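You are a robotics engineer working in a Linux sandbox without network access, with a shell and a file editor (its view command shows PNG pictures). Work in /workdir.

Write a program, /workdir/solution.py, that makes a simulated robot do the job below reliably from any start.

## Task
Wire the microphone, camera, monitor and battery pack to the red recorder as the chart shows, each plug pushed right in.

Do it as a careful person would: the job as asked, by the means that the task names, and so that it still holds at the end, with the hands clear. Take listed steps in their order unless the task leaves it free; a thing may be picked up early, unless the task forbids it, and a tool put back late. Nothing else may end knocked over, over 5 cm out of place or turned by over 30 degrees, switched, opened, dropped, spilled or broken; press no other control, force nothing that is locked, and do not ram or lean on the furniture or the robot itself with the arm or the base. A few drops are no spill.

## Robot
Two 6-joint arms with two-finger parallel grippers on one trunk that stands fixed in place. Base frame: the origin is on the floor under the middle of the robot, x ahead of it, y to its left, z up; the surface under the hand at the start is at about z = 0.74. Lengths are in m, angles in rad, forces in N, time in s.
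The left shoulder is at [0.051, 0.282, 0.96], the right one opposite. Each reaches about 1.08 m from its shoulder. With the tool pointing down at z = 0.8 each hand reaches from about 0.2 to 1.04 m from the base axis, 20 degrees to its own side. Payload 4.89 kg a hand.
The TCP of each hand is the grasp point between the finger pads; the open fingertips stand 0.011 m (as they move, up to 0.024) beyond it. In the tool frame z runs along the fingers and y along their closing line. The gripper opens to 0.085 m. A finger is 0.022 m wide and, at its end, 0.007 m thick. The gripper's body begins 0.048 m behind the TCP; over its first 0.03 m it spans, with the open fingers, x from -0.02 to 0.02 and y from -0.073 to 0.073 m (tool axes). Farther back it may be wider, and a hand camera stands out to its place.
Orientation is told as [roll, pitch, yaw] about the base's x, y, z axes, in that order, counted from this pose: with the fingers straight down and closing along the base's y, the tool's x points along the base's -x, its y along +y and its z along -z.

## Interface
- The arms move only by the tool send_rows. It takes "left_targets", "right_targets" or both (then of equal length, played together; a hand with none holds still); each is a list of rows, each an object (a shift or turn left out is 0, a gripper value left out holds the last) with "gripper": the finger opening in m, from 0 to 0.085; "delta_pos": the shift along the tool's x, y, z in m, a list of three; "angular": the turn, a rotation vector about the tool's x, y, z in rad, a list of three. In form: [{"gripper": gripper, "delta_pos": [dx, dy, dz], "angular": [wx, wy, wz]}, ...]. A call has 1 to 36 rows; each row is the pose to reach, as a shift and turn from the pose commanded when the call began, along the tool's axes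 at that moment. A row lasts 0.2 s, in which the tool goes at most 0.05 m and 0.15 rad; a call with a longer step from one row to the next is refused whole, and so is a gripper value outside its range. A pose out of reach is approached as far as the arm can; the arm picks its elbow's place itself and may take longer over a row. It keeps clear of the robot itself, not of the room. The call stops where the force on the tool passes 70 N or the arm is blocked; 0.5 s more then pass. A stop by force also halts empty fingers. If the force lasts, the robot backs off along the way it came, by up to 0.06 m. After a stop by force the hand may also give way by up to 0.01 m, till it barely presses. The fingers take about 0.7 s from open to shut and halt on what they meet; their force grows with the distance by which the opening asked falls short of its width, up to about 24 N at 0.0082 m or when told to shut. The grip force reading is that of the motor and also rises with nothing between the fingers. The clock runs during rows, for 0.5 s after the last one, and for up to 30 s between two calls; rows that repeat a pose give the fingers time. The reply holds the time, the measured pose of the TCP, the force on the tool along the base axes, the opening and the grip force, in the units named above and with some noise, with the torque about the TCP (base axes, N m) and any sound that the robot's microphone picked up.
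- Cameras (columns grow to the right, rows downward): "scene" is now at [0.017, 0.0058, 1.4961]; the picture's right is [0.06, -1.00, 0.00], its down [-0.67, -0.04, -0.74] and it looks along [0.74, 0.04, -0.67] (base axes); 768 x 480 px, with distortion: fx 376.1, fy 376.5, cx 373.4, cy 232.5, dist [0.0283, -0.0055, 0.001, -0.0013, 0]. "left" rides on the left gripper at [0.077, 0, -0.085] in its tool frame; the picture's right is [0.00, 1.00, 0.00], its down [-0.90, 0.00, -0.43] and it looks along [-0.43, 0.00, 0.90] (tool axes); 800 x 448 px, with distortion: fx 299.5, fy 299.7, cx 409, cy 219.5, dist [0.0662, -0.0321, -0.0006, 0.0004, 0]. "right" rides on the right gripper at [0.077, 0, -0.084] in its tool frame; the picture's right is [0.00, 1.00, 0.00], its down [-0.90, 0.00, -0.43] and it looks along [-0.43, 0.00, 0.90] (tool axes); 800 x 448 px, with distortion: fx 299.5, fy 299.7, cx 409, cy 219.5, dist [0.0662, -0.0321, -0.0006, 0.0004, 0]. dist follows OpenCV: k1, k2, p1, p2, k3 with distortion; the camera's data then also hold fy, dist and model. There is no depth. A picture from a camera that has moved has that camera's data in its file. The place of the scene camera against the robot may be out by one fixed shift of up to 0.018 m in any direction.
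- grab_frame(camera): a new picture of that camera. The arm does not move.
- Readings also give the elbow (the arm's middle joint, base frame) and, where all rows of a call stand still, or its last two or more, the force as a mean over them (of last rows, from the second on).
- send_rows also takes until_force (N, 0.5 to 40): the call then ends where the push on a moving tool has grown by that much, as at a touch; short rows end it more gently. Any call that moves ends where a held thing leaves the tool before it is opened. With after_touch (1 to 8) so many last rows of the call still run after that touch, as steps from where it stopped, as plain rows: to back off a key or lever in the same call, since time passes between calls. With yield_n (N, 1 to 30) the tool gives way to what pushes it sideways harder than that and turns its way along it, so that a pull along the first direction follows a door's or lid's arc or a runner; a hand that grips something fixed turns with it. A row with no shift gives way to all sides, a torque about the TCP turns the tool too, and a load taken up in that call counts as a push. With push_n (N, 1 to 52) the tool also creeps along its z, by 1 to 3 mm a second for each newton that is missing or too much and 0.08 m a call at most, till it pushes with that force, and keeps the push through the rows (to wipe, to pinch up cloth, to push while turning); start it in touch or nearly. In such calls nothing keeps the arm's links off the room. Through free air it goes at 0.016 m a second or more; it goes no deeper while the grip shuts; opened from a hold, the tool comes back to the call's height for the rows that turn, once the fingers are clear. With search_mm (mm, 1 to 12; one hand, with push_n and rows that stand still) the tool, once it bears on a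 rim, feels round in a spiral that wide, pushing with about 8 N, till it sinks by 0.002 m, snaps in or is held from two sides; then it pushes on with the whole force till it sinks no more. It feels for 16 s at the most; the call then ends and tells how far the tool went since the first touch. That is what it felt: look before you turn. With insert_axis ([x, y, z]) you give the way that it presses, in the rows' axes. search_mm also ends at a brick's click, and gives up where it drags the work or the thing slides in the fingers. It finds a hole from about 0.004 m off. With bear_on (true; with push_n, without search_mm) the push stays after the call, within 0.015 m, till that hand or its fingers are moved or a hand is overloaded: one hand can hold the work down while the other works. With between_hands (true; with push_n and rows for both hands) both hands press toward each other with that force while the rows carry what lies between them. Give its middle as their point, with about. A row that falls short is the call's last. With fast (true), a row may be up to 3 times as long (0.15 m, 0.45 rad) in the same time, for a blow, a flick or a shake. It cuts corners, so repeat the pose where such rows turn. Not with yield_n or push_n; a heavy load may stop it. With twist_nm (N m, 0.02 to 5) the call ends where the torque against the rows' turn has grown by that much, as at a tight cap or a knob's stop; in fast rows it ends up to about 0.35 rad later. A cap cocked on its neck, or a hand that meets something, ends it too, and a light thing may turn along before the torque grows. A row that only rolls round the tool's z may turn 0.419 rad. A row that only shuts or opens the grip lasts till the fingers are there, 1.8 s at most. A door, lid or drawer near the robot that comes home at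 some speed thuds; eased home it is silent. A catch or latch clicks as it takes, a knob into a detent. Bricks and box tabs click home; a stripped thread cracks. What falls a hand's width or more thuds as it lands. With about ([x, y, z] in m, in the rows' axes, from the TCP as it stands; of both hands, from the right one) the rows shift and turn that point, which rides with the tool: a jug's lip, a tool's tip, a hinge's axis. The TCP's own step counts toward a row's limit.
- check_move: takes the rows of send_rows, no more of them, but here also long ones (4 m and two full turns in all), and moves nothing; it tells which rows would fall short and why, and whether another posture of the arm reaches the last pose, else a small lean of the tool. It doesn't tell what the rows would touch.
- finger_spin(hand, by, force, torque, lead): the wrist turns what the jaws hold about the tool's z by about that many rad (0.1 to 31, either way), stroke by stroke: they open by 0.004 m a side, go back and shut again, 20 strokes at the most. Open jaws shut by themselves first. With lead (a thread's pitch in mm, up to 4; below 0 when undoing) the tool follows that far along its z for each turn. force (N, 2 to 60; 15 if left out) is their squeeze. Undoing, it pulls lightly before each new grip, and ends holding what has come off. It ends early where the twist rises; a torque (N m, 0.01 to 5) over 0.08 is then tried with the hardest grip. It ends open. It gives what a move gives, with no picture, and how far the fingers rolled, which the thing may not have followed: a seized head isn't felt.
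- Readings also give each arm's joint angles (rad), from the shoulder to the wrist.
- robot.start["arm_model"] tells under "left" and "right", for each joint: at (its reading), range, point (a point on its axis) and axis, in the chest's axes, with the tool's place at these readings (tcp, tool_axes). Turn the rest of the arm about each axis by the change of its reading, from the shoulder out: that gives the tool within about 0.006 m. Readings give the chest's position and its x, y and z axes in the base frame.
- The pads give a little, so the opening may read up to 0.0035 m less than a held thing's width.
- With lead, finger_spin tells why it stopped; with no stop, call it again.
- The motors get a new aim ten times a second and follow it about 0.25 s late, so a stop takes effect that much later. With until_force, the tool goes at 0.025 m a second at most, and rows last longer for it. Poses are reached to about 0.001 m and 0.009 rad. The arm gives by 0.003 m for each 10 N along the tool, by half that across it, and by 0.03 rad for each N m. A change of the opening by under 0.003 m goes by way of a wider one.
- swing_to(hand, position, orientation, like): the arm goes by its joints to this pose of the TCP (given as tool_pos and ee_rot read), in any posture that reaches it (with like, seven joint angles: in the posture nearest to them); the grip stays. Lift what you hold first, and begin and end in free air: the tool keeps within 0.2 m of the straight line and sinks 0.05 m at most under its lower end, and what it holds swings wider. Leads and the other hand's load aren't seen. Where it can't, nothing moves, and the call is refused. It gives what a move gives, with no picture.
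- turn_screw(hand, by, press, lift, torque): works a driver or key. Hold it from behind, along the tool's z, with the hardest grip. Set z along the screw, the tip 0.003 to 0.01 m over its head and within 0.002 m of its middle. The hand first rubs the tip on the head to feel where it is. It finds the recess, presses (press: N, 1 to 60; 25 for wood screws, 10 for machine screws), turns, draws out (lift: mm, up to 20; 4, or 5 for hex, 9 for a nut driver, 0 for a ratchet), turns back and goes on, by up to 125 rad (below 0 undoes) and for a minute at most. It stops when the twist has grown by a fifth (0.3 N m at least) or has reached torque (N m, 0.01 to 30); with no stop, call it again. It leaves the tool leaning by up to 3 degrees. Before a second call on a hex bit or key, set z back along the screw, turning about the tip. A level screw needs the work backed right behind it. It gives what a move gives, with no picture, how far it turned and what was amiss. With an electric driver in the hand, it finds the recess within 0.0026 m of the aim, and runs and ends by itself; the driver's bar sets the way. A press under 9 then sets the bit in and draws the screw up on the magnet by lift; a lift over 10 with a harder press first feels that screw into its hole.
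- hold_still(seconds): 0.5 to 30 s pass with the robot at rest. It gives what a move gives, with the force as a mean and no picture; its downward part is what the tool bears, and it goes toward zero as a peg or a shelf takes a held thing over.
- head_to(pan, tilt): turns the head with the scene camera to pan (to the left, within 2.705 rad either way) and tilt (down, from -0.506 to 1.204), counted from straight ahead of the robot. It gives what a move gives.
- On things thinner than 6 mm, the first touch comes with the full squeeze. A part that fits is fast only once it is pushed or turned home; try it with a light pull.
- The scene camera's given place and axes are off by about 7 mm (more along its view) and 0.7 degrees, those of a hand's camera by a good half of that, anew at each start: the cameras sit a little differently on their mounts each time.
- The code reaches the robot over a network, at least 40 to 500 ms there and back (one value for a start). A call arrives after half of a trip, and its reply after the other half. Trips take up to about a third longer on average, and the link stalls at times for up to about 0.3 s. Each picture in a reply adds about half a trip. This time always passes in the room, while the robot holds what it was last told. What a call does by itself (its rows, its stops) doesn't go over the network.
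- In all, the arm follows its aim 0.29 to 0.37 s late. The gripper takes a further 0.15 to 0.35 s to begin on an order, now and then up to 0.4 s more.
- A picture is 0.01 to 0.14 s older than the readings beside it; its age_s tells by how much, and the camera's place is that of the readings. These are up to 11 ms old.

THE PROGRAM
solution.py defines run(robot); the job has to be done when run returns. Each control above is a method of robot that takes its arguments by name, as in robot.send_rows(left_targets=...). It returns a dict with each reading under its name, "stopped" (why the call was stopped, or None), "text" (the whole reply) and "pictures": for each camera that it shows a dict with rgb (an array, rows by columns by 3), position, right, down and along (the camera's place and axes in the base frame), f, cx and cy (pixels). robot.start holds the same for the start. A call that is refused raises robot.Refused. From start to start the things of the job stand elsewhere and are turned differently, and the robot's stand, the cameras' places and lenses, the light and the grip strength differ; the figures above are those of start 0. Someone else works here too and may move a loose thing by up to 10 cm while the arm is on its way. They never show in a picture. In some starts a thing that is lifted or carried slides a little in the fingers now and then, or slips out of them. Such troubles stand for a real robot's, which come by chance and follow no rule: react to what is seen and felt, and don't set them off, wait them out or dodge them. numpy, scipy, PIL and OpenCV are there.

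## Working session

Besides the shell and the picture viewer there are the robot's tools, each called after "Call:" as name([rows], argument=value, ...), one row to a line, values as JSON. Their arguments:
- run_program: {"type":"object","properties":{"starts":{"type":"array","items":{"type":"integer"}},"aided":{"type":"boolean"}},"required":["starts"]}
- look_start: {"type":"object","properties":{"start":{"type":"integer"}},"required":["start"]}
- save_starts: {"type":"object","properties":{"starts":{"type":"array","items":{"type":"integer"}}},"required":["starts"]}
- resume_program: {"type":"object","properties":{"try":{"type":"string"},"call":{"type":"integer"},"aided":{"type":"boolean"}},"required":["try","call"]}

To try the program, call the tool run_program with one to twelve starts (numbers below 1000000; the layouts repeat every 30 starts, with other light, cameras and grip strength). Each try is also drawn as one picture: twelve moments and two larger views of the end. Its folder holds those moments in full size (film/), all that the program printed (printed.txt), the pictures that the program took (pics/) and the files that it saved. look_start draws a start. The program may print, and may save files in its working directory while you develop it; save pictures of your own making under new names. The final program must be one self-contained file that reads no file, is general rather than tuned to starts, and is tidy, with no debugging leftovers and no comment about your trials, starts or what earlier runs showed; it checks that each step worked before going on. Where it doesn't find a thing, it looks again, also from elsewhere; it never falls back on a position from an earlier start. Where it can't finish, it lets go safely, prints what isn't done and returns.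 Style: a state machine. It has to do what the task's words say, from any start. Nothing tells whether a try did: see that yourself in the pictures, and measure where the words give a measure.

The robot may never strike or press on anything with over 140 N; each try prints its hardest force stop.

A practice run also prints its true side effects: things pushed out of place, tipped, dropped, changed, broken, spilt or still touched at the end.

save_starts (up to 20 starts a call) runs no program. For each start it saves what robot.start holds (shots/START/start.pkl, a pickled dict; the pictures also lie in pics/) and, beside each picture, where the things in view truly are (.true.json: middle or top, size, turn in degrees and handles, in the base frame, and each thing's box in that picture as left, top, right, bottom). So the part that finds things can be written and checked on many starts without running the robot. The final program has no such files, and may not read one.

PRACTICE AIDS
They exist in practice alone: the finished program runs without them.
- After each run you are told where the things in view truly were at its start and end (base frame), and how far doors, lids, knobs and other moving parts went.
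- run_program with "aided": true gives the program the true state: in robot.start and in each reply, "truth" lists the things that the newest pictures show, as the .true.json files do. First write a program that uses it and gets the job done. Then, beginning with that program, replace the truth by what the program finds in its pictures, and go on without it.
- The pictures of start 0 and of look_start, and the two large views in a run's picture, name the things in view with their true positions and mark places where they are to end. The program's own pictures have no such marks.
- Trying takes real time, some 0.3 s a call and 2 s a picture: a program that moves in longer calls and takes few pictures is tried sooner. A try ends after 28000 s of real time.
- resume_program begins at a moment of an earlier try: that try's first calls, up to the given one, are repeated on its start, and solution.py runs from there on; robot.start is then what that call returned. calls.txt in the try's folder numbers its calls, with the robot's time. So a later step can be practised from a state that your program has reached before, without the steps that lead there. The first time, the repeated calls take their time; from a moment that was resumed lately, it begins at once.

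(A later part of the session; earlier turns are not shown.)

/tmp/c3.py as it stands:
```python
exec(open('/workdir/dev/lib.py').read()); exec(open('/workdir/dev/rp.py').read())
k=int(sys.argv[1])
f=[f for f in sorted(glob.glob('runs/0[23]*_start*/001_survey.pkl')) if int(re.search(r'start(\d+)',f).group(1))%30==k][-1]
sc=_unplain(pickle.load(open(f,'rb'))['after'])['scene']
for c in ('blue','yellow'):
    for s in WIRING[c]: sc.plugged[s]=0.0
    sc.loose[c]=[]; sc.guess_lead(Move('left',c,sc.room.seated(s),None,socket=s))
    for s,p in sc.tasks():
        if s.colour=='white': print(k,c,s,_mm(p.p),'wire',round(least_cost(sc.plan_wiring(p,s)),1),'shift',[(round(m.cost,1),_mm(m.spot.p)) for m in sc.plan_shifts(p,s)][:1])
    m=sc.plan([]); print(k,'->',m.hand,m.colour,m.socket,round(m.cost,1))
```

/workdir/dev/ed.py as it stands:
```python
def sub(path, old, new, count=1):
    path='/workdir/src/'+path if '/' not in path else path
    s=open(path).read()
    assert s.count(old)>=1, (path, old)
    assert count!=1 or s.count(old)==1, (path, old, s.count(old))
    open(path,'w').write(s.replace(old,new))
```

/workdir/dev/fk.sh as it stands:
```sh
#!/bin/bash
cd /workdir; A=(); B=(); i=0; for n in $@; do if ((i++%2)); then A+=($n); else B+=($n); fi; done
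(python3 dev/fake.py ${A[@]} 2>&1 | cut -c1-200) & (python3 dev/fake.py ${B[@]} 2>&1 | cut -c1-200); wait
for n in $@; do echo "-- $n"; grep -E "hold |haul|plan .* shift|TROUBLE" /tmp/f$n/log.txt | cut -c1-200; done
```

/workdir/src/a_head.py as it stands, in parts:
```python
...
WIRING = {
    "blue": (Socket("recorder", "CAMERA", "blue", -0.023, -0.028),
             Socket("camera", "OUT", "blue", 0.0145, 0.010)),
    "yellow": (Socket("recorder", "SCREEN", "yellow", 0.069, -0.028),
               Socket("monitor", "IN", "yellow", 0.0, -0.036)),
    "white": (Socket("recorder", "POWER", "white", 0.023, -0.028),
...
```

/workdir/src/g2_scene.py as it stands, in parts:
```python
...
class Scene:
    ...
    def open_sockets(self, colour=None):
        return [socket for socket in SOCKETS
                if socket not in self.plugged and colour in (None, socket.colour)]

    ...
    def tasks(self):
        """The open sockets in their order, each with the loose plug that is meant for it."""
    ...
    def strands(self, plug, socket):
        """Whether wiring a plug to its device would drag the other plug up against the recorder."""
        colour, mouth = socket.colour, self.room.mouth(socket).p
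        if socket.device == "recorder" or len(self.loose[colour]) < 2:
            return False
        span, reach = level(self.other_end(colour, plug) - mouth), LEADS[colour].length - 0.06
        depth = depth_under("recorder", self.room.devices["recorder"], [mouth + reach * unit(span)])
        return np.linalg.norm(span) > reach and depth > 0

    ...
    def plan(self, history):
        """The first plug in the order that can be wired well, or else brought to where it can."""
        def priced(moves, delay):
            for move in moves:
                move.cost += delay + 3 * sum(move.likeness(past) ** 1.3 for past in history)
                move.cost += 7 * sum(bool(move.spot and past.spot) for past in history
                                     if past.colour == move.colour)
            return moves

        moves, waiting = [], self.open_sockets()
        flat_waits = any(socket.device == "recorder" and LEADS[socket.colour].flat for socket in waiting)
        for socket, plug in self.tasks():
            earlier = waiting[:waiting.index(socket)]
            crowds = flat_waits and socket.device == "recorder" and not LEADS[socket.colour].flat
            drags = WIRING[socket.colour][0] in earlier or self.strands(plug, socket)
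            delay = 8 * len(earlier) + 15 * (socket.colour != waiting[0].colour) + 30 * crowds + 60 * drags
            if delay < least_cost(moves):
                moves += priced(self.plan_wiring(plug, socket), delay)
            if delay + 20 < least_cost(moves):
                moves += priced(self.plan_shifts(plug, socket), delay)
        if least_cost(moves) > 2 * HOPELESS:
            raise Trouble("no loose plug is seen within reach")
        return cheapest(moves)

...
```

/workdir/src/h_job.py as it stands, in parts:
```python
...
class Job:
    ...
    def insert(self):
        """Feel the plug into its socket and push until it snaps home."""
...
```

```bash
cd /workdir && python3 - <<'EOF'
exec(open('/workdir/dev/ed.py').read())
sub('g2_scene.py','''        moves, waiting = [], self.open_sockets()
''','''        moves, tasks, waiting = [], self.tasks(), self.open_sockets()
        put_off = [socket for socket, plug in tasks if self.strands(plug, socket)]
        for socket in put_off:
            waiting.remove(socket)
            waiting.insert(waiting.index(WIRING[socket.colour][0]) + 1, socket)
''')
sub('g2_scene.py','''        for socket, plug in self.tasks():
            earlier''','''        for socket, plug in sorted(tasks, key=lambda task: waiting.index(task[0])):
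            earlier''')
sub('g2_scene.py','''            drags = WIRING[socket.colour][0] in earlier or self.strands(plug, socket)
            delay = 8 * len(earlier) + 15 * (socket.colour != waiting[0].colour) + 30 * crowds + 60 * drags
''','''            drags = WIRING[socket.colour][0] in earlier
            jumps = socket.colour != waiting[0].colour
            delay = 8 * len(earlier) + (25 if put_off else 15) * jumps + 30 * crowds + 60 * drags
''')
sub('g2_scene.py','''        if socket.device == "recorder" or len(self.loose[colour]) < 2:
''','''        if socket.device == "recorder" or len(self.open_sockets(colour)) < 2 or len(self.loose[colour]) < 2:
''')
EOF
sed -n '/def strands/,/return cheapest/p' src/g2_scene.py; sed -i "s/^    for s,p in sc.tasks():/    for s,p in []:/" /tmp/c3.py; (python3 /tmp/c3.py 10; python3 /tmp/c3.py 18) & timeout 100 dev/fk.sh 7 2>&1 | cut -c1-150 | head; wait; timeout 100 dev/fk.sh 10 9 2>&1 | cut -c1-150 | head -8; grep -h "^   plan" /tmp/f10/log.txt /tmp/f7/log.txt | cut -c1-90
```

```text
    def strands(self, plug, socket):
        """Whether wiring a plug to its device would drag the other plug up against the recorder."""
        colour, mouth = socket.colour, self.room.mouth(socket).p
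        if socket.device == "recorder" or len(self.open_sockets(colour)) < 2 or len(self.loose[colour]) < 2:
            return False
        span, reach = level(self.other_end(colour, plug) - mouth), LEADS[colour].length - 0.06
        depth = depth_under("recorder", self.room.devices["recorder"], [mouth + reach * unit(span)])
        return np.linalg.norm(span) > reach and depth > 0

    def crosses(self, colour):
        """Whether a lead lies over or under another one."""
        others = [places for other, places in self.cables.items() if other != colour]
        return bool(np.any(cKDTree(np.vstack(others)).query(self.cables[colour])[0] < 0.008))

    def plan(self, history):
        """The first plug in the order that can be wired well, or else brought to where it can."""
        def priced(moves, delay):
            for move in moves:
                move.cost += delay + 3 * sum(move.likeness(past) ** 1.3 for past in history)
                move.cost += 7 * sum(bool(move.spot and past.spot) for past in history
                                     if past.colour == move.colour)
            return moves

        moves, tasks, waiting = [], self.tasks(), self.open_sockets()
        put_off = [socket for socket, plug in tasks if self.strands(plug, socket)]
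        for socket in put_off:
            waiting.remove(socket)
            waiting.insert(waiting.index(WIRING[socket.colour][0]) + 1, socket)
        flat_waits = any(socket.device == "recorder" and LEADS[socket.colour].flat for socket in waiting)
        for socket, plug in sorted(tasks, key=lambda task: waiting.index(task[0])):
            earlier = waiting[:waiting.index(socket)]
            crowds = flat_waits and socket.device == "recorder" and not LEADS[socket.colour].flat
            drags = WIRING[socket.colour][0] in earlier
            jumps = socket.colour != waiting[0].colour
            delay = 8 * len(earlier) + (25 if put_off else 15) * jumps + 30 * crowds + 60 * drags
            if delay < least_cost(moves):
                moves += priced(self.plan_wiring(plug, socket), delay)
            if delay + 20 < least_cost(moves):
                moves += priced(self.plan_shifts(plug, socket), delay)
        if least_cost(moves) > 2 * HOPELESS:
            raise Trouble("no loose plug is seen within reach")
        return cheapest(moves)
10 -> right yellow yellow plug in monitor IN 18.4
10 -> left white None 29.3
18 -> right yellow None 22.3
18 -> left white white plug in recorder POWER 2.5
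--- 7
[23] choose: no loose plug is seen within reach
[25] choose: no loose plug is seen within reach
[27] choose: no loose plug is seen within reach
[29] choose: no loose plug is seen within reach
[31] choose: no loose plug is seen within reach
[33] choose: no loose plug is seen within reach
[35] choose: no loose plug is seen within reach
[37] choose: no loose plug is seen within reach
[39] choose: no loose plug is seen within reach
--- 10
All four leads are wired.
plugged 8 setbacks 2 calls 230 [] real 24s cpu 25s
sim 878 cpu 24
--- 9
All four leads are wired.
plugged 8 setbacks 2 calls 270 [] real 30s cpu 30s
sim 951 cpu 29
   plan right blue blue plug in recorder CAMERA cost 3.4/3.8 pitch 45 roll 0 plug [ 806.1 
   plan left blue blue plug in camera OUT cost 1.9/2.9 pitch 45 roll 0 plug [812.3 161.4 7
   plan right yellow yellow plug in monitor IN cost 12.3/19.1 pitch 55 roll 6 plug [ 889. 
   plan left yellow ('shift', array([-60., -60.,   0.]), array([0., 1., 0.])) cost 8.5/38.
   plan right yellow yellow plug in recorder SCREEN cost 3.0/12.8 pitch 35 roll 0 plug [83
   plan left white ('shift', array([ 20., -60.,   0.]), array([-0.3,  1. ,  0. ])) cost 13
   plan left white white plug in recorder POWER cost 1.5/2.7 pitch 45 roll 0 plug [814.8 2
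   plan right white white plug in battery OUT cost 10.0/11.4 pitch 65 roll -12 plug [ 800.
   plan left red red plug in microphone OUT cost 4.1/4.6 pitch 55 roll -6 plug [926.  252.
   plan right red red plug in recorder MIC cost 5.9/9.2 pitch 65 roll 0 plug [ 925.3 -263.
   plan left red ('shift', array([ 28.9, -35.7,  -0.1]), array([-0.3,  0.9,  0. ])) cost 4
   plan right blue blue plug in recorder CAMERA cost 3.9/6.1 pitch 55 roll 6 plug [ 920.3 
   plan right white white plug in battery OUT cost 18.8/43.3 pitch 65 roll 12 plug [ 956.5
   plan right yellow yellow plug in monitor IN cost 5.7/36.4 pitch 35 roll 6 plug [ 989.7 
   plan left yellow ('shift', array([ -80. , -150. ,   -0.3]), array([0.1, 1. , 0. ])) cos
   plan right yellow yellow plug in recorder SCREEN cost 3.0/37.4 pitch 35 roll 0 plug [92
   plan left white ('shift', array([ -60. , -150. ,   -0.3]), array([0.1, 1. , 0. ])) cost
   plan right white white plug in recorder POWER cost 5.7/32.1 pitch 55 roll -6 plug [896.
   plan right red red plug in recorder MIC cost 24.0/57.0 pitch 65 roll 12 plug [1002.  -2
   plan left red ('shift', array([-100., -210.,    0.]), array([-0.,  1.,  0.])) cost 3.5/
   plan right red red plug in microphone OUT cost 17.1/42.9 pitch 55 roll -12 plug [911.9 
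```

```bash
cd /workdir && grep -n "PATIENCE" src/*.py && cp -r src src_039 && cat src/[a-y]*_*.py > solution.py && python3 -c "import solution; print('ok')" && wc solution.py && grep -n -i "dbg\|debug\|imwrite\|open(" solution.py | head
```

```text
src/h_job.py:14:PATIENCE = 2100   # in s; no new move is begun after that
src/h_job.py:361:        if self.setbacks >= SETBACKS or self.arms.reading["clock"] > PATIENCE:
ok
  2478  14500 123446 solution.py
```

Call:
run_program(starts=[384,391,398,405,412,419,426,433,440,447])

```text
start 384: the program ran to its end; ended at 995 s after 383 calls; force stops 0; side effects: none; picture: runs/039_start384/film.png
truly, at the start (base frame, m): red lead middle [1.003, -0.102, 0.745]; red plug middle [1.02, 0.158, 0.746], turned -7.0 degrees; red plug middle [0.989, -0.36, 0.746], turned 4.0 degrees; blue lead middle [0.856, -0.076, 0.743]; blue plug middle [0.863, 0.146, 0.746], turned -2.0 degrees; blue plug middle [0.849, -0.298, 0.746], turned -2.0 degrees; white lead middle [0.905, -0.105, 0.743]; white plug middle [0.905, 0.123, 0.746], turned 0.0 degrees; white plug middle [0.905, -0.333, 0.746], turned 0.0 degrees; yellow lead middle [0.94, -0.115, 0.743]; yellow plug middle [0.94, 0.142, 0.746], turned 0.0 degrees; yellow plug middle [0.94, -0.372, 0.746], turned 0.0 degrees; camera middle [0.75, 0.182, 0.781], turned -65.0 degrees; battery pack middle [0.776, -0.427, 0.771], turned -98.0 degrees; recorder middle [0.775, -0.115, 0.767], turned -90.0 degrees; thumb nut middle [0.765, 0.38, 0.753], turned -90.0 degrees
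truly, at the end (base frame, m): red lead middle [0.84, 0.079, 0.856]; red plug middle [0.899, 0.268, 0.781], turned -68.0 degrees; red plug middle [0.747, -0.046, 0.799], turned 75.0 degrees; blue lead middle [0.8, 0.043, 0.888]; blue plug middle [0.765, 0.174, 0.836], turned 25.0 degrees; blue plug middle [0.747, -0.092, 0.802], turned -1.0 degrees; white lead middle [0.8, -0.278, 0.854]; white plug middle [0.747, -0.138, 0.801], turned 76.0 degrees; white plug middle [0.75, -0.423, 0.818], turned -84.0 degrees; yellow lead middle [0.859, -0.348, 0.829]; yellow plug middle [0.748, -0.184, 0.802], turned 1.0 degrees; yellow plug middle [0.882, -0.504, 0.784], turned 166.0 degrees; battery pack middle [0.776, -0.427, 0.771], turned -98.0 degrees; thumb nut middle [0.765, 0.38, 0.753], turned -90.0 degrees; thumb nut middle [0.765, 0.44, 0.753], turned -90.0 degrees; camera middle [0.75, 0.182, 0.781], turned -65.0 degrees
All four leads are wired.

start 391: the program ran to its end; ended at 759 s after 288 calls; force stops 0; side effects: none; picture: runs/039_start391/film.png
truly, at the start (base frame, m): red lead middle [0.925, -0.005, 0.743]; red plug middle [0.925, 0.255, 0.746], turned 0.0 degrees; red plug middle [0.925, -0.265, 0.746], turned 0.0 degrees; blue lead middle [0.811, -0.057, 0.743]; blue plug middle [0.819, 0.165, 0.746], turned -2.0 degrees; blue plug middle [0.804, -0.28, 0.746], turned -2.0 degrees; white lead middle [0.853, -0.046, 0.743]; white plug middle [0.856, 0.181, 0.746], turned -1.0 degrees; white plug middle [0.849, -0.274, 0.746], turned -1.0 degrees; yellow lead middle [0.89, -0.015, 0.743]; yellow plug middle [0.89, 0.242, 0.746], turned 0.0 degrees; yellow plug middle [0.89, -0.272, 0.746], turned 0.0 degrees; camera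 middle [0.709, 0.207, 0.781], turned -81.0 degrees; battery pack middle [0.717, -0.323, 0.771], turned -77.0 degrees; microphone middle [0.79, 0.361, 0.82], turned -85.0 degrees; thumb nut middle [0.715, 0.48, 0.753], turned -90.0 degrees
truly, at the end (base frame, m): red lead middle [0.762, 0.179, 0.879]; red plug middle [0.755, 0.358, 0.781], turned 80.0 degrees; red plug middle [0.679, 0.027, 0.799], turned -88.0 degrees; blue lead middle [0.744, 0.079, 0.889]; blue plug middle [0.721, 0.196, 0.836], turned 9.0 degrees; blue plug middle [0.668, -0.018, 0.802], turned -15.0 degrees; white lead middle [0.73, -0.194, 0.846]; white plug middle [0.656, -0.062, 0.801], turned 74.0 degrees; white plug middle [0.691, -0.329, 0.818], turned -77.0 degrees; yellow lead middle [0.767, -0.223, 0.84]; yellow plug middle [0.645, -0.107, 0.802], turned 166.0 degrees; yellow plug middle [0.876, -0.377, 0.784], turned 175.0 degrees; battery pack middle [0.717, -0.323, 0.771], turned -77.0 degrees; camera middle [0.709, 0.207, 0.781], turned -81.0 degrees; thumb nut middle [0.715, 0.48, 0.753], turned -90.0 degrees; microphone middle [0.79, 0.361, 0.82], turned -85.0 degrees
take: the fingers met something on their way to the plug
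All four leads are wired.

start 398: the program ran to its end; ended at 899 s after 341 calls; force stops 0; side effects: none; picture: runs/039_start398/film.png
truly, at the start (base frame, m): red lead middle [0.981, -0.112, 0.743]; red plug middle [1.004, 0.147, 0.746], turned -5.0 degrees; red plug middle [0.957, -0.371, 0.746], turned -5.0 degrees; blue lead middle [0.876, -0.173, 0.743]; blue plug middle [0.922, 0.044, 0.746], turned -9.0 degrees; blue plug middle [0.825, -0.39, 0.747], turned -13.0 degrees; white lead middle [0.929, -0.106, 0.743]; white plug middle [0.939, 0.121, 0.746], turned 1.0 degrees; white plug middle [0.917, -0.333, 0.746], turned -3.0 degrees; yellow lead middle [0.979, 0.049, 0.744]; yellow plug middle [0.976, 0.307, 0.746], turned 0.0 degrees; yellow plug middle [0.993, -0.207, 0.747], turned 8.0 degrees; battery pack middle [0.814, -0.281, 0.772], turned -78.0 degrees; recorder middle [0.803, -0.097, 0.767], turned -75.0 degrees; camera middle [0.768, 0.13, 0.781], turned -85.0 degrees; monitor middle [0.84, -0.52, 0.795], turned -99.0 degrees
truly, at the end (base frame, m): red lead middle [0.819, 0.112, 0.893]; red plug middle [0.81, 0.281, 0.781], turned 41.0 degrees; red plug middle [0.758, -0.037, 0.799], turned -106.0 degrees; blue lead middle [0.818, 0.024, 0.904]; blue plug middle [0.779, 0.118, 0.836], turned 5.0 degrees; blue plug middle [0.77, -0.082, 0.802], turned 14.0 degrees; white lead middle [0.831, -0.184, 0.867]; white plug middle [0.781, -0.126, 0.802], turned 89.0 degrees; white plug middle [0.75, -0.28, 0.817], turned -30.0 degrees; yellow lead middle [0.848, -0.351, 0.829]; yellow plug middle [0.794, -0.17, 0.802], turned 15.0 degrees; yellow plug middle [0.805, -0.513, 0.785], turned 171.0 degrees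; battery pack middle [0.776, -0.28, 0.771], turned -90.0 degrees; thumb nut middle [0.815, 0.43, 0.753], turned -90.0 degrees; microphone middle [0.844, 0.27, 0.82], turned -107.0 degrees; thumb nut middle [0.815, 0.49, 0.753], turned -90.0 degrees
All four leads are wired.

start 405: the program ran to its end; ended at 793 s after 270 calls; force stops 0; side effects: none; picture: runs/039_start405/film.png
truly, at the start (base frame, m): red lead middle [0.936, -0.011, 0.743]; red plug middle [0.944, 0.249, 0.746], turned -2.0 degrees; red plug middle [0.928, -0.271, 0.746], turned -2.0 degrees; blue lead middle [0.803, -0.096, 0.743]; blue plug middle [0.805, 0.127, 0.746], turned 0.0 degrees; blue plug middle [0.802, -0.319, 0.746], turned 0.0 degrees; white lead middle [0.828, -0.006, 0.743]; white plug middle [0.849, 0.221, 0.746], turned -5.0 degrees; white plug middle [0.833, -0.233, 0.746], turned 8.0 degrees; yellow lead middle [0.89, -0.015, 0.743]; yellow plug middle [0.89, 0.242, 0.746], turned 0.0 degrees; yellow plug middle [0.89, -0.272, 0.746], turned 0.0 degrees; battery pack middle [0.708, -0.226, 0.771], turned -117.0 degrees; camera middle [0.71, 0.202, 0.781], turned -106.0 degrees; recorder middle [0.737, -0.04, 0.767], turned -87.0 degrees; monitor middle [0.769, -0.459, 0.795], turned -85.0 degrees
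truly, at the end (base frame, m): red lead middle [0.792, 0.169, 0.884]; red plug middle [0.796, 0.342, 0.781], turned 46.0 degrees; red plug middle [0.705, 0.028, 0.799], turned -103.0 degrees; blue lead middle [0.76, 0.085, 0.897]; blue plug middle [0.717, 0.187, 0.836], turned -15.0 degrees; blue plug middle [0.707, -0.019, 0.802], turned 2.0 degrees; white lead middle [0.767, -0.135, 0.863]; white plug middle [0.708, -0.064, 0.802], turned 76.0 degrees; white plug middle [0.685, -0.214, 0.817], turned -43.0 degrees; yellow lead middle [0.763, -0.291, 0.84]; yellow plug middle [0.711, -0.11, 0.801], turned 2.0 degrees; yellow plug middle [0.733, -0.462, 0.784], turned -174.0 degrees; battery pack middle [0.708, -0.226, 0.771], turned -117.0 degrees; camera middle [0.71, 0.202, 0.781], turned -106.0 degrees; thumb nut middle [0.715, 0.48, 0.753], turned -90.0 degrees; monitor middle [0.768, -0.459, 0.795], turned -85.0 degrees
All four leads are wired.

start 412: the program ran to its end; ended at 856 s after 334 calls; force stops 0; side effects: none; picture: runs/039_start412/film.png
truly, at the start (base frame, m): red lead middle [0.974, 0.059, 0.743]; red plug middle [0.984, 0.318, 0.746], turned -2.0 degrees; red plug middle [0.963, -0.201, 0.746], turned -2.0 degrees; blue lead middle [0.856, -0.009, 0.743]; blue plug middle [0.855, 0.213, 0.746], turned 0.0 degrees; blue plug middle [0.857, -0.232, 0.746], turned 0.0 degrees; white lead middle [0.898, -0.031, 0.743]; white plug middle [0.898, 0.197, 0.746], turned 0.0 degrees; white plug middle [0.898, -0.259, 0.746], turned 0.0 degrees; yellow lead middle [0.94, -0.015, 0.743]; yellow plug middle [0.94, 0.242, 0.746], turned 0.0 degrees; yellow plug middle [0.94, -0.272, 0.746], turned 0.0 degrees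; battery pack middle [0.773, -0.256, 0.771], turned -100.0 degrees; recorder middle [0.769, -0.042, 0.767], turned -93.0 degrees
truly, at the end (base frame, m): red lead middle [0.823, 0.151, 0.891]; red plug middle [0.807, 0.309, 0.781], turned 34.0 degrees; red plug middle [0.744, 0.029, 0.799], turned -108.0 degrees; blue lead middle [0.791, 0.072, 0.905]; blue plug middle [0.74, 0.162, 0.836], turned 9.0 degrees; blue plug middle [0.742, -0.018, 0.802], turned -3.0 degrees; white lead middle [0.803, -0.156, 0.822]; white plug middle [0.739, -0.063, 0.801], turned 71.0 degrees; white plug middle [0.747, -0.252, 0.818], turned -40.0 degrees; yellow lead middle [0.826, -0.232, 0.813]; yellow plug middle [0.736, -0.109, 0.802], turned 178.0 degrees; yellow plug middle [0.932, -0.388, 0.784], turned -172.0 degrees; battery pack middle [0.773, -0.256, 0.771], turned -100.0 degrees; camera middle [0.728, 0.173, 0.781], turned -81.0 degrees; thumb nut middle [0.765, 0.48, 0.753], turned -90.0 degrees; microphone middle [0.841, 0.322, 0.82], turned -70.0 degrees
All four leads are wired.

start 419: the program ran to its end; ended at 1143 s after 425 calls; force stops 0; side effects: none; picture: runs/039_start419/film.png
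truly, at the start (base frame, m): red lead middle [0.954, -0.083, 0.744]; red plug middle [0.916, 0.174, 0.746], turned 8.0 degrees; red plug middle [0.992, -0.339, 0.746], turned 9.0 degrees; blue lead middle [0.748, 0.045, 0.743]; blue plug middle [0.762, 0.267, 0.746], turned -4.0 degrees; blue plug middle [0.733, -0.177, 0.747], turned -4.0 degrees; white lead middle [0.846, -0.024, 0.743]; white plug middle [0.847, 0.204, 0.746], turned 0.0 degrees; white plug middle [0.845, -0.251, 0.746], turned 0.0 degrees; yellow lead middle [0.89, -0.015, 0.743]; yellow plug middle [0.89, 0.242, 0.746], turned 0.0 degrees; yellow plug middle [0.89, -0.272, 0.746], turned 0.0 degrees; battery pack middle [0.731, -0.27, 0.771], turned -93.0 degrees; camera middle [0.671, 0.236, 0.781], turned -85.0 degrees; monitor middle [0.864, -0.382, 0.795], turned -93.0 degrees; microphone middle [0.833, 0.378, 0.82], turned -97.0 degrees
truly, at the end (base frame, m): red lead middle [0.749, 0.19, 0.849]; red plug middle [0.797, 0.382, 0.781], turned -172.0 degrees; red plug middle [0.653, 0.062, 0.799], turned -109.0 degrees; blue lead middle [0.717, 0.135, 0.885]; blue plug middle [0.682, 0.223, 0.836], turned 5.0 degrees; blue plug middle [0.652, 0.016, 0.802], turned -3.0 degrees; white lead middle [0.732, -0.127, 0.873]; white plug middle [0.65, -0.03, 0.802], turned 88.0 degrees; white plug middle [0.705, -0.269, 0.817], turned -46.0 degrees; yellow lead middle [0.784, -0.211, 0.862]; yellow plug middle [0.649, -0.076, 0.802], turned 178.0 degrees; yellow plug middle [0.828, -0.379, 0.784], turned 177.0 degrees; camera middle [0.671, 0.236, 0.781], turned -85.0 degrees; battery pack middle [0.731, -0.27, 0.771], turned -93.0 degrees; thumb nut middle [0.715, 0.48, 0.753], turned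 -90.0 degrees; thumb nut middle [0.715, 0.54, 0.753], turned -90.0 degrees
All four leads are wired.

start 426: the program ran to its end; ended at 1144 s after 497 calls; force stops 0; side effects: none; picture: runs/039_start426/film.png
truly, at the start (base frame, m): red lead middle [0.951, -0.103, 0.746]; red plug middle [0.943, 0.155, 0.747], turned 7.0 degrees; red plug middle [0.955, -0.362, 0.746], turned 1.0 degrees; blue lead middle [0.734, -0.105, 0.743]; blue plug middle [0.782, 0.113, 0.746], turned -12.0 degrees; blue plug middle [0.687, -0.322, 0.746], turned -12.0 degrees; white lead middle [0.852, -0.075, 0.743]; white plug middle [0.843, 0.153, 0.746], turned 2.0 degrees; white plug middle [0.86, -0.302, 0.746], turned 2.0 degrees; yellow lead middle [0.89, -0.115, 0.743]; yellow plug middle [0.89, 0.142, 0.746], turned 0.0 degrees; yellow plug middle [0.89, -0.372, 0.746], turned 0.0 degrees; battery pack middle [0.715, -0.424, 0.771], turned -84.0 degrees; camera middle [0.671, 0.191, 0.781], turned -101.0 degrees; recorder middle [0.698, -0.117, 0.768], turned -88.0 degrees; thumb nut middle [0.715, 0.38, 0.753], turned -90.0 degrees
truly, at the end (base frame, m): red lead middle [0.711, 0.072, 0.843]; red plug middle [0.793, 0.245, 0.781], turned 13.0 degrees; red plug middle [0.656, -0.058, 0.799], turned -176.0 degrees; blue lead middle [0.688, 0.03, 0.824]; blue plug middle [0.678, 0.177, 0.836], turned -10.0 degrees; blue plug middle [0.648, -0.104, 0.802], turned -10.0 degrees; white lead middle [0.714, -0.277, 0.856]; white plug middle [0.639, -0.148, 0.802], turned 79.0 degrees; white plug middle [0.689, -0.427, 0.817], turned -68.0 degrees; yellow lead middle [0.766, -0.339, 0.837]; yellow plug middle [0.632, -0.193, 0.802],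 turned -10.0 degrees; yellow plug middle [0.83, -0.494, 0.784], turned -178.0 degrees; battery pack middle [0.715, -0.424, 0.771], turned -84.0 degrees; thumb nut middle [0.715, 0.38, 0.753], turned -90.0 degrees; thumb nut middle [0.715, 0.44, 0.753], turned -90.0 degrees; camera middle [0.671, 0.191, 0.781], turned -101.0 degrees
aim: a move was stopped: stopped in row 3 (left hand): the force on the tool changed by as much as was asked; the commanded pose now lies on the row's line, as far along as the tool got
All four leads are wired.

start 433: the program ran to its end; ended at 1798 s after 665 calls; force stops 0; side effects: none; picture: runs/039_start433/film.png
truly, at the start (base frame, m): red lead middle [1.046, -0.013, 0.744]; red plug middle [1.038, 0.247, 0.746], turned 2.0 degrees; red plug middle [1.056, -0.272, 0.746], turned 0.0 degrees; blue lead middle [0.874, -0.011, 0.743]; blue plug middle [0.85, 0.21, 0.746], turned 6.0 degrees; blue plug middle [0.898, -0.233, 0.746], turned 6.0 degrees; white lead middle [0.947, 0.033, 0.743]; white plug middle [0.94, 0.261, 0.746], turned 2.0 degrees; white plug middle [0.953, -0.195, 0.746], turned 2.0 degrees; yellow lead middle [0.99, -0.015, 0.743]; yellow plug middle [0.99, 0.242, 0.746], turned 0.0 degrees; yellow plug middle [0.99, -0.272, 0.746], turned 0.0 degrees; camera middle [0.76, 0.21, 0.781], turned -91.0 degrees; microphone middle [0.864, 0.361, 0.82], turned -72.0 degrees; recorder middle [0.787, -0.047, 0.767], turned -82.0 degrees; battery pack middle [0.795, -0.27, 0.771], turned -108.0 degrees
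truly, at the end (base frame, m): red lead middle [0.789, 0.157, 0.867]; red plug middle [0.83, 0.35, 0.781], turned -57.0 degrees; red plug middle [0.749, 0.017, 0.801], turned 157.0 degrees; blue lead middle [0.823, 0.076, 0.859]; blue plug middle [0.77, 0.196, 0.836], turned 0.0 degrees; blue plug middle [0.758, -0.028, 0.803], turned 8.0 degrees; white lead middle [0.833, -0.16, 0.867]; white plug middle [0.763, -0.074, 0.801], turned 83.0 degrees; white plug middle [0.771, -0.262, 0.818], turned -66.0 degrees; yellow lead middle [0.77, -0.291, 0.826]; yellow plug middle [0.77, -0.119, 0.802], turned -171.0 degrees; yellow plug middle [0.808, -0.47, 0.784], turned -178.0 degrees; battery pack middle [0.795, -0.27, 0.771], turned -108.0 degrees; camera middle [0.76, 0.21, 0.781], turned -91.0 degrees; thumb nut middle [0.815, 0.48, 0.753], turned -90.0 degrees; microphone middle [0.864, 0.361, 0.82], turned -72.0 degrees
insert: the yellow plug in recorder SCREEN did not go in
take: the fingers met something on their way to the plug
insert: the yellow plug in recorder SCREEN did not go in
aim: a move was stopped: stopped in row 1 (right hand): the held thing left the tool; the commanded pose is now the measured one
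take: the yellow plug is not in the fingers
take: the yellow plug is not in the fingers
take: the yellow plug is not in the fingers
lay_down: no clear way for the right hand
take: the fingers met something on their way to the plug
All four leads are wired.

start 440: the program ran to its end; ended at 1053 s after 367 calls; force stops 0; side effects: none; picture: runs/039_start440/film.png
truly, at the start (base frame, m): red lead middle [0.925, -0.005, 0.743]; red plug middle [0.925, 0.255, 0.746], turned 0.0 degrees; red plug middle [0.925, -0.265, 0.746], turned 0.0 degrees; blue lead middle [0.8, 0.012, 0.743]; blue plug middle [0.811, 0.234, 0.746], turned -3.0 degrees; blue plug middle [0.79, -0.211, 0.746], turned -3.0 degrees; white lead middle [0.855, -0.005, 0.743]; white plug middle [0.855, 0.223, 0.746], turned 0.0 degrees; white plug middle [0.855, -0.233, 0.746], turned 0.0 degrees; yellow lead middle [0.89, -0.015, 0.743]; yellow plug middle [0.89, 0.242, 0.746], turned 0.0 degrees; yellow plug middle [0.89, -0.272, 0.746], turned 0.0 degrees; camera middle [0.663, 0.276, 0.781], turned -88.0 degrees; battery pack middle [0.688, -0.267, 0.771], turned -65.0 degrees; thumb nut middle [0.715, 0.48, 0.753], turned -90.0 degrees; white spacer middle [0.78, 0.48, 0.757], turned -90.0 degrees
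truly, at the end (base frame, m): red lead middle [0.805, 0.185, 0.881]; red plug middle [0.857, 0.364, 0.781], turned 36.0 degrees; red plug middle [0.705, 0.051, 0.799], turned -95.0 degrees; blue lead middle [0.719, 0.137, 0.905]; blue plug middle [0.673, 0.263, 0.836], turned 3.0 degrees; blue plug middle [0.702, 0.005, 0.802], turned -6.0 degrees; white lead middle [0.737, -0.158, 0.879]; white plug middle [0.698, -0.041, 0.801], turned 85.0 degrees; white plug middle [0.664, -0.278, 0.818], turned -66.0 degrees; yellow lead middle [0.822, -0.22, 0.863]; yellow plug middle [0.695, -0.087, 0.802], turned 175.0 degrees; yellow plug middle [0.845, -0.386, 0.784], turned -180.0 degrees; camera middle [0.663, 0.276, 0.781], turned -88.0 degrees; battery pack middle [0.688, -0.267, 0.771], turned -65.0 degrees; thumb nut middle [0.715, 0.48, 0.753], turned -90.0 degrees; thumb nut middle [0.715, 0.54, 0.753], turned -90.0 degrees
take: the white plug is not where it was seen
take: the white plug is not in the fingers
All four leads are wired.

start 447: the program ran to its end; ended at 1090 s after 399 calls; force stops 0; side effects: none; picture: runs/039_start447/film.png
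truly, at the start (base frame, m): red lead middle [0.951, -0.01, 0.744]; red plug middle [0.938, 0.249, 0.746], turned 3.0 degrees; red plug middle [0.964, -0.269, 0.746], turned 2.0 degrees; blue lead middle [0.82, -0.025, 0.743]; blue plug middle [0.82, 0.197, 0.746], turned 0.0 degrees; blue plug middle [0.82, -0.247, 0.746], turned 0.0 degrees; white lead middle [0.855, -0.005, 0.743]; white plug middle [0.855, 0.223, 0.746], turned 0.0 degrees; white plug middle [0.855, -0.233, 0.746], turned 0.0 degrees; yellow lead middle [0.887, -0.02, 0.743]; yellow plug middle [0.888, 0.238, 0.746], turned 0.0 degrees; yellow plug middle [0.888, -0.277, 0.746], turned 0.0 degrees; battery pack middle [0.735, -0.25, 0.771], turned -92.0 degrees; camera middle [0.719, 0.267, 0.781], turned -64.0 degrees; recorder middle [0.739, -0.023, 0.767], turned -92.0 degrees; thumb nut middle [0.715, 0.48, 0.753], turned -90.0 degrees
truly, at the end (base frame, m): red lead middle [0.788, 0.197, 0.861]; red plug middle [0.857, 0.36, 0.781], turned 64.0 degrees; red plug middle [0.714, 0.047, 0.799], turned 87.0 degrees; blue lead middle [0.73, 0.101, 0.85]; blue plug middle [0.734, 0.259, 0.836], turned -153.0 degrees; blue plug middle [0.713, 0.001, 0.802], turned 178.0 degrees; white lead middle [0.766, -0.144, 0.824]; white plug middle [0.71, -0.045, 0.801], turned 74.0 degrees; white plug middle [0.707, -0.249, 0.818], turned -62.0 degrees; yellow lead middle [0.774, -0.237, 0.823]; yellow plug middle [0.708, -0.091, 0.802], turned 179.0 degrees; yellow plug middle [0.835, -0.418, 0.784], turned -147.0 degrees; camera middle [0.719, 0.267, 0.781], turned -64.0 degrees; battery pack middle [0.734, -0.249, 0.771], turned -91.0 degrees; thumb nut middle [0.715, 0.48, 0.753], turned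 -90.0 degrees; thumb nut middle [0.715, 0.54, 0.753], turned -90.0 degrees
take: the fingers met something on their way to the plug
let_go: a move was stopped: stopped in row 3 (right hand): the force on the tool changed by as much as was asked; the commanded pose now lies on the row's line, as far along as the tool got
recover: a move was stopped: stopped in row 2 (right hand): the force on the tool changed by as much as was asked; the commanded pose now lies on the row's line, as far along as the tool got
All four leads are wired.
```

```bash
cd /workdir && ls runs/039_start433 && ls runs/039_start433/film | head -30 && cat runs/039_start433/printed.txt && ls runs/039_start433/pics | wc -l && tail -5 runs/039_start433/calls.txt && cat src/[a-y]*_*.py | diff - solution.py && echo same && grep -n "^class \|^def run" solution.py && grep -n -i "start [0-9]\|layout\|trial\|earlier run\|truth\|np.save\|pickle\|imread" solution.py
```

```text
calls.txt
film
film.png
pics
printed.txt
solution.py
00_0s.png
01_47s.png
02_94s.png
03_155s.png
04_276s.png
05_389s.png
06_627s.png
07_893s.png
08_1103s.png
09_1305s.png
10_1620s.png
11_1798s.png
insert: the yellow plug in recorder SCREEN did not go in
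take: the fingers met something on their way to the plug
insert: the yellow plug in recorder SCREEN did not go in
aim: a move was stopped: stopped in row 1 (right hand): the held thing left the tool; the commanded pose is now the measured one
take: the yellow plug is not in the fingers
take: the yellow plug is not in the fingers
take: the yellow plug is not in the fingers
lay_down: no clear way for the right hand
take: the fingers met something on their way to the plug
All four leads are wired.
342
661 1786.3 s send_rows
662 1786.4 s grab_frame
663 1786.5 s grab_frame
664 1795.7 s send_rows
665 1798.1 s send_rows
same
27:class Trouble(Exception):
34:class LeadKind:
55:class Socket:
139:class Pose:
198:class Posture:
325:class Obstacles:
481:class View:
557:class Mount:
569:class Matches:
771:class Room:
838:class Sight:
928:def run_lengths(places):
1072:class Arms:
1188:class Grasp:
1310:class Move:
1338:class Scene:
1612:class Snag:
1746:class Haul:
1915:class Job:
2477:def run(robot):
```

View /workdir/runs/039_start433/film.png

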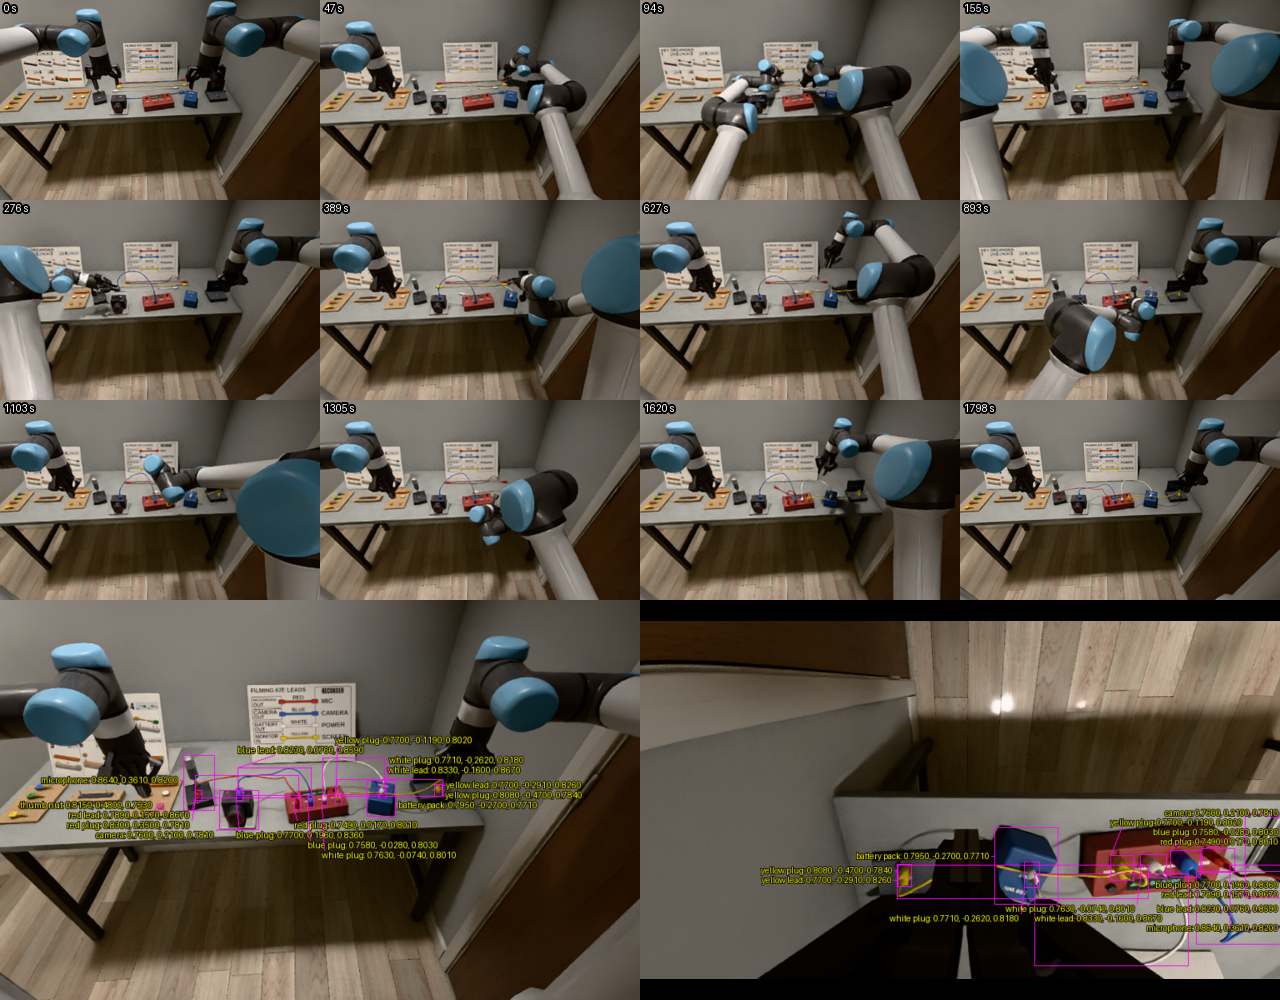

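```bash
cd /workdir && ls runs/039_start433/pics | tail -40 && grep -n "def \(check\|verify\|inspect\|seated\|survey\|review\|audit\|final\|confirm\|insert\|press\|test\)" solution.py; grep -n "    def " solution.py | sed -n '/Job/,$p' | head -0; sed -n 1915,2478p solution.py | grep -n "    def "
```

```text
660_right.json
660_right.png
662_left.json
662_left.png
663_right.json
663_right.png
665_left.json
665_left.png
666_right.json
666_right.png
671_left.json
671_left.png
683_left.json
683_left.png
684_right.json
684_right.png
686_left.json
686_left.png
687_right.json
687_right.png
689_left.json
689_left.png
690_right.json
690_right.png
696_left.json
696_left.png
705_left.json
705_left.png
716_left.json
716_left.png
717_right.json
717_right.png
719_left.json
719_left.png
720_right.json
720_right.png
722_left.json
722_left.png
723_right.json
723_right.png
353:def pressing(gap, scale):
797:    def seated(self, socket, spin=0.0):
1043:def confirm_plug(sight, colour, plug):
2051:    def check_hold(self, move):
2221:    def survey(self):
2299:    def insert(self):
2318:    def press_again(self):
4:    def __init__(self, robot):
16:    def run(self):
31:    def arm(self, hand):
34:    def view(self, hand):
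40:    def tour(self, stations, origin=(0, 0, 0)):
53:    def read_leads(self, views):
60:    def note_snags(self, found):
75:    def obstacles(self, hand, colour=None, plug=None):
78:    def travel(self, hand, goal, tool, obstacles, opening=None, tether=None):
97:    def travel_empty(self, hand, goal):
101:    def carry(self, move, goal):
109:    def shut(self, hand):
118:    def back_off(self, hand):
129:    def withdraw(self, hand):
137:    def check_hold(self, move):
141:    def reach_for(self, move):
156:    def close_on(self, move):
183:    def learn_seat(self, move):
199:    def tool_for_socket(self, height):
203:    def push_in(self, search):
212:    def sticks(self, height):
221:    def shift_grip(self):
229:    def put_down(self, move, goal):
233:    def release(self, hand):
240:    def plan_haul(self, hand, way, other_arm):
256:    def chart_hold(self, pulling_arm):
264:    def work_loose(self, move, direction):
280:    def drag(self, move, lead_in, way, enough=lambda place: False):
299:    def move_both(self, step, opening=None):
307:    def survey(self):
319:    def look(self):
331:    def choose(self):
359:    def take(self):
373:    def aim(self):
385:    def insert(self):
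404:    def press_again(self):
414:    def lay_down(self):
422:    def let_go(self):
429:    def take_caught(self):
441:    def lead_round(self):
457:    def hold_chart(self):
474:    def draw_out(self):
489:    def clasp_device(self):
506:    def lift_off(self):
519:    def sweep_clear(self):
533:    def recover(self):
556:    def finish(self):
```

```bash
cd /workdir && python3 - <<'E'
from PIL import Image
import glob
ims=[]
for s in [384,391,398,405,412,419,426,433,440,447]:
    im=Image.open(f'runs/039_start{s}/film.png').convert('RGB')
    f=sorted(glob.glob(f'runs/039_start{s}/film/*.png'))[-1]
    e=Image.open(f).convert('RGB')
    print(s,e.size)
    w,h=e.size
    ims.append(e.crop((int(w*.2),int(h*.2),int(w*.85),int(h*.62))).resize((760,307),Image.LANCZOS))
o=Image.new('RGB',(1520,307*5))
for i,m in enumerate(ims): o.paste(m,((i%2)*760,(i//2)*307))
o.save('ends_039.png')
E
```

```text
384 (640, 400)
391 (640, 400)
398 (640, 400)
405 (640, 400)
412 (640, 400)
419 (640, 400)
426 (640, 400)
433 (640, 400)
440 (640, 400)
447 (640, 400)
```

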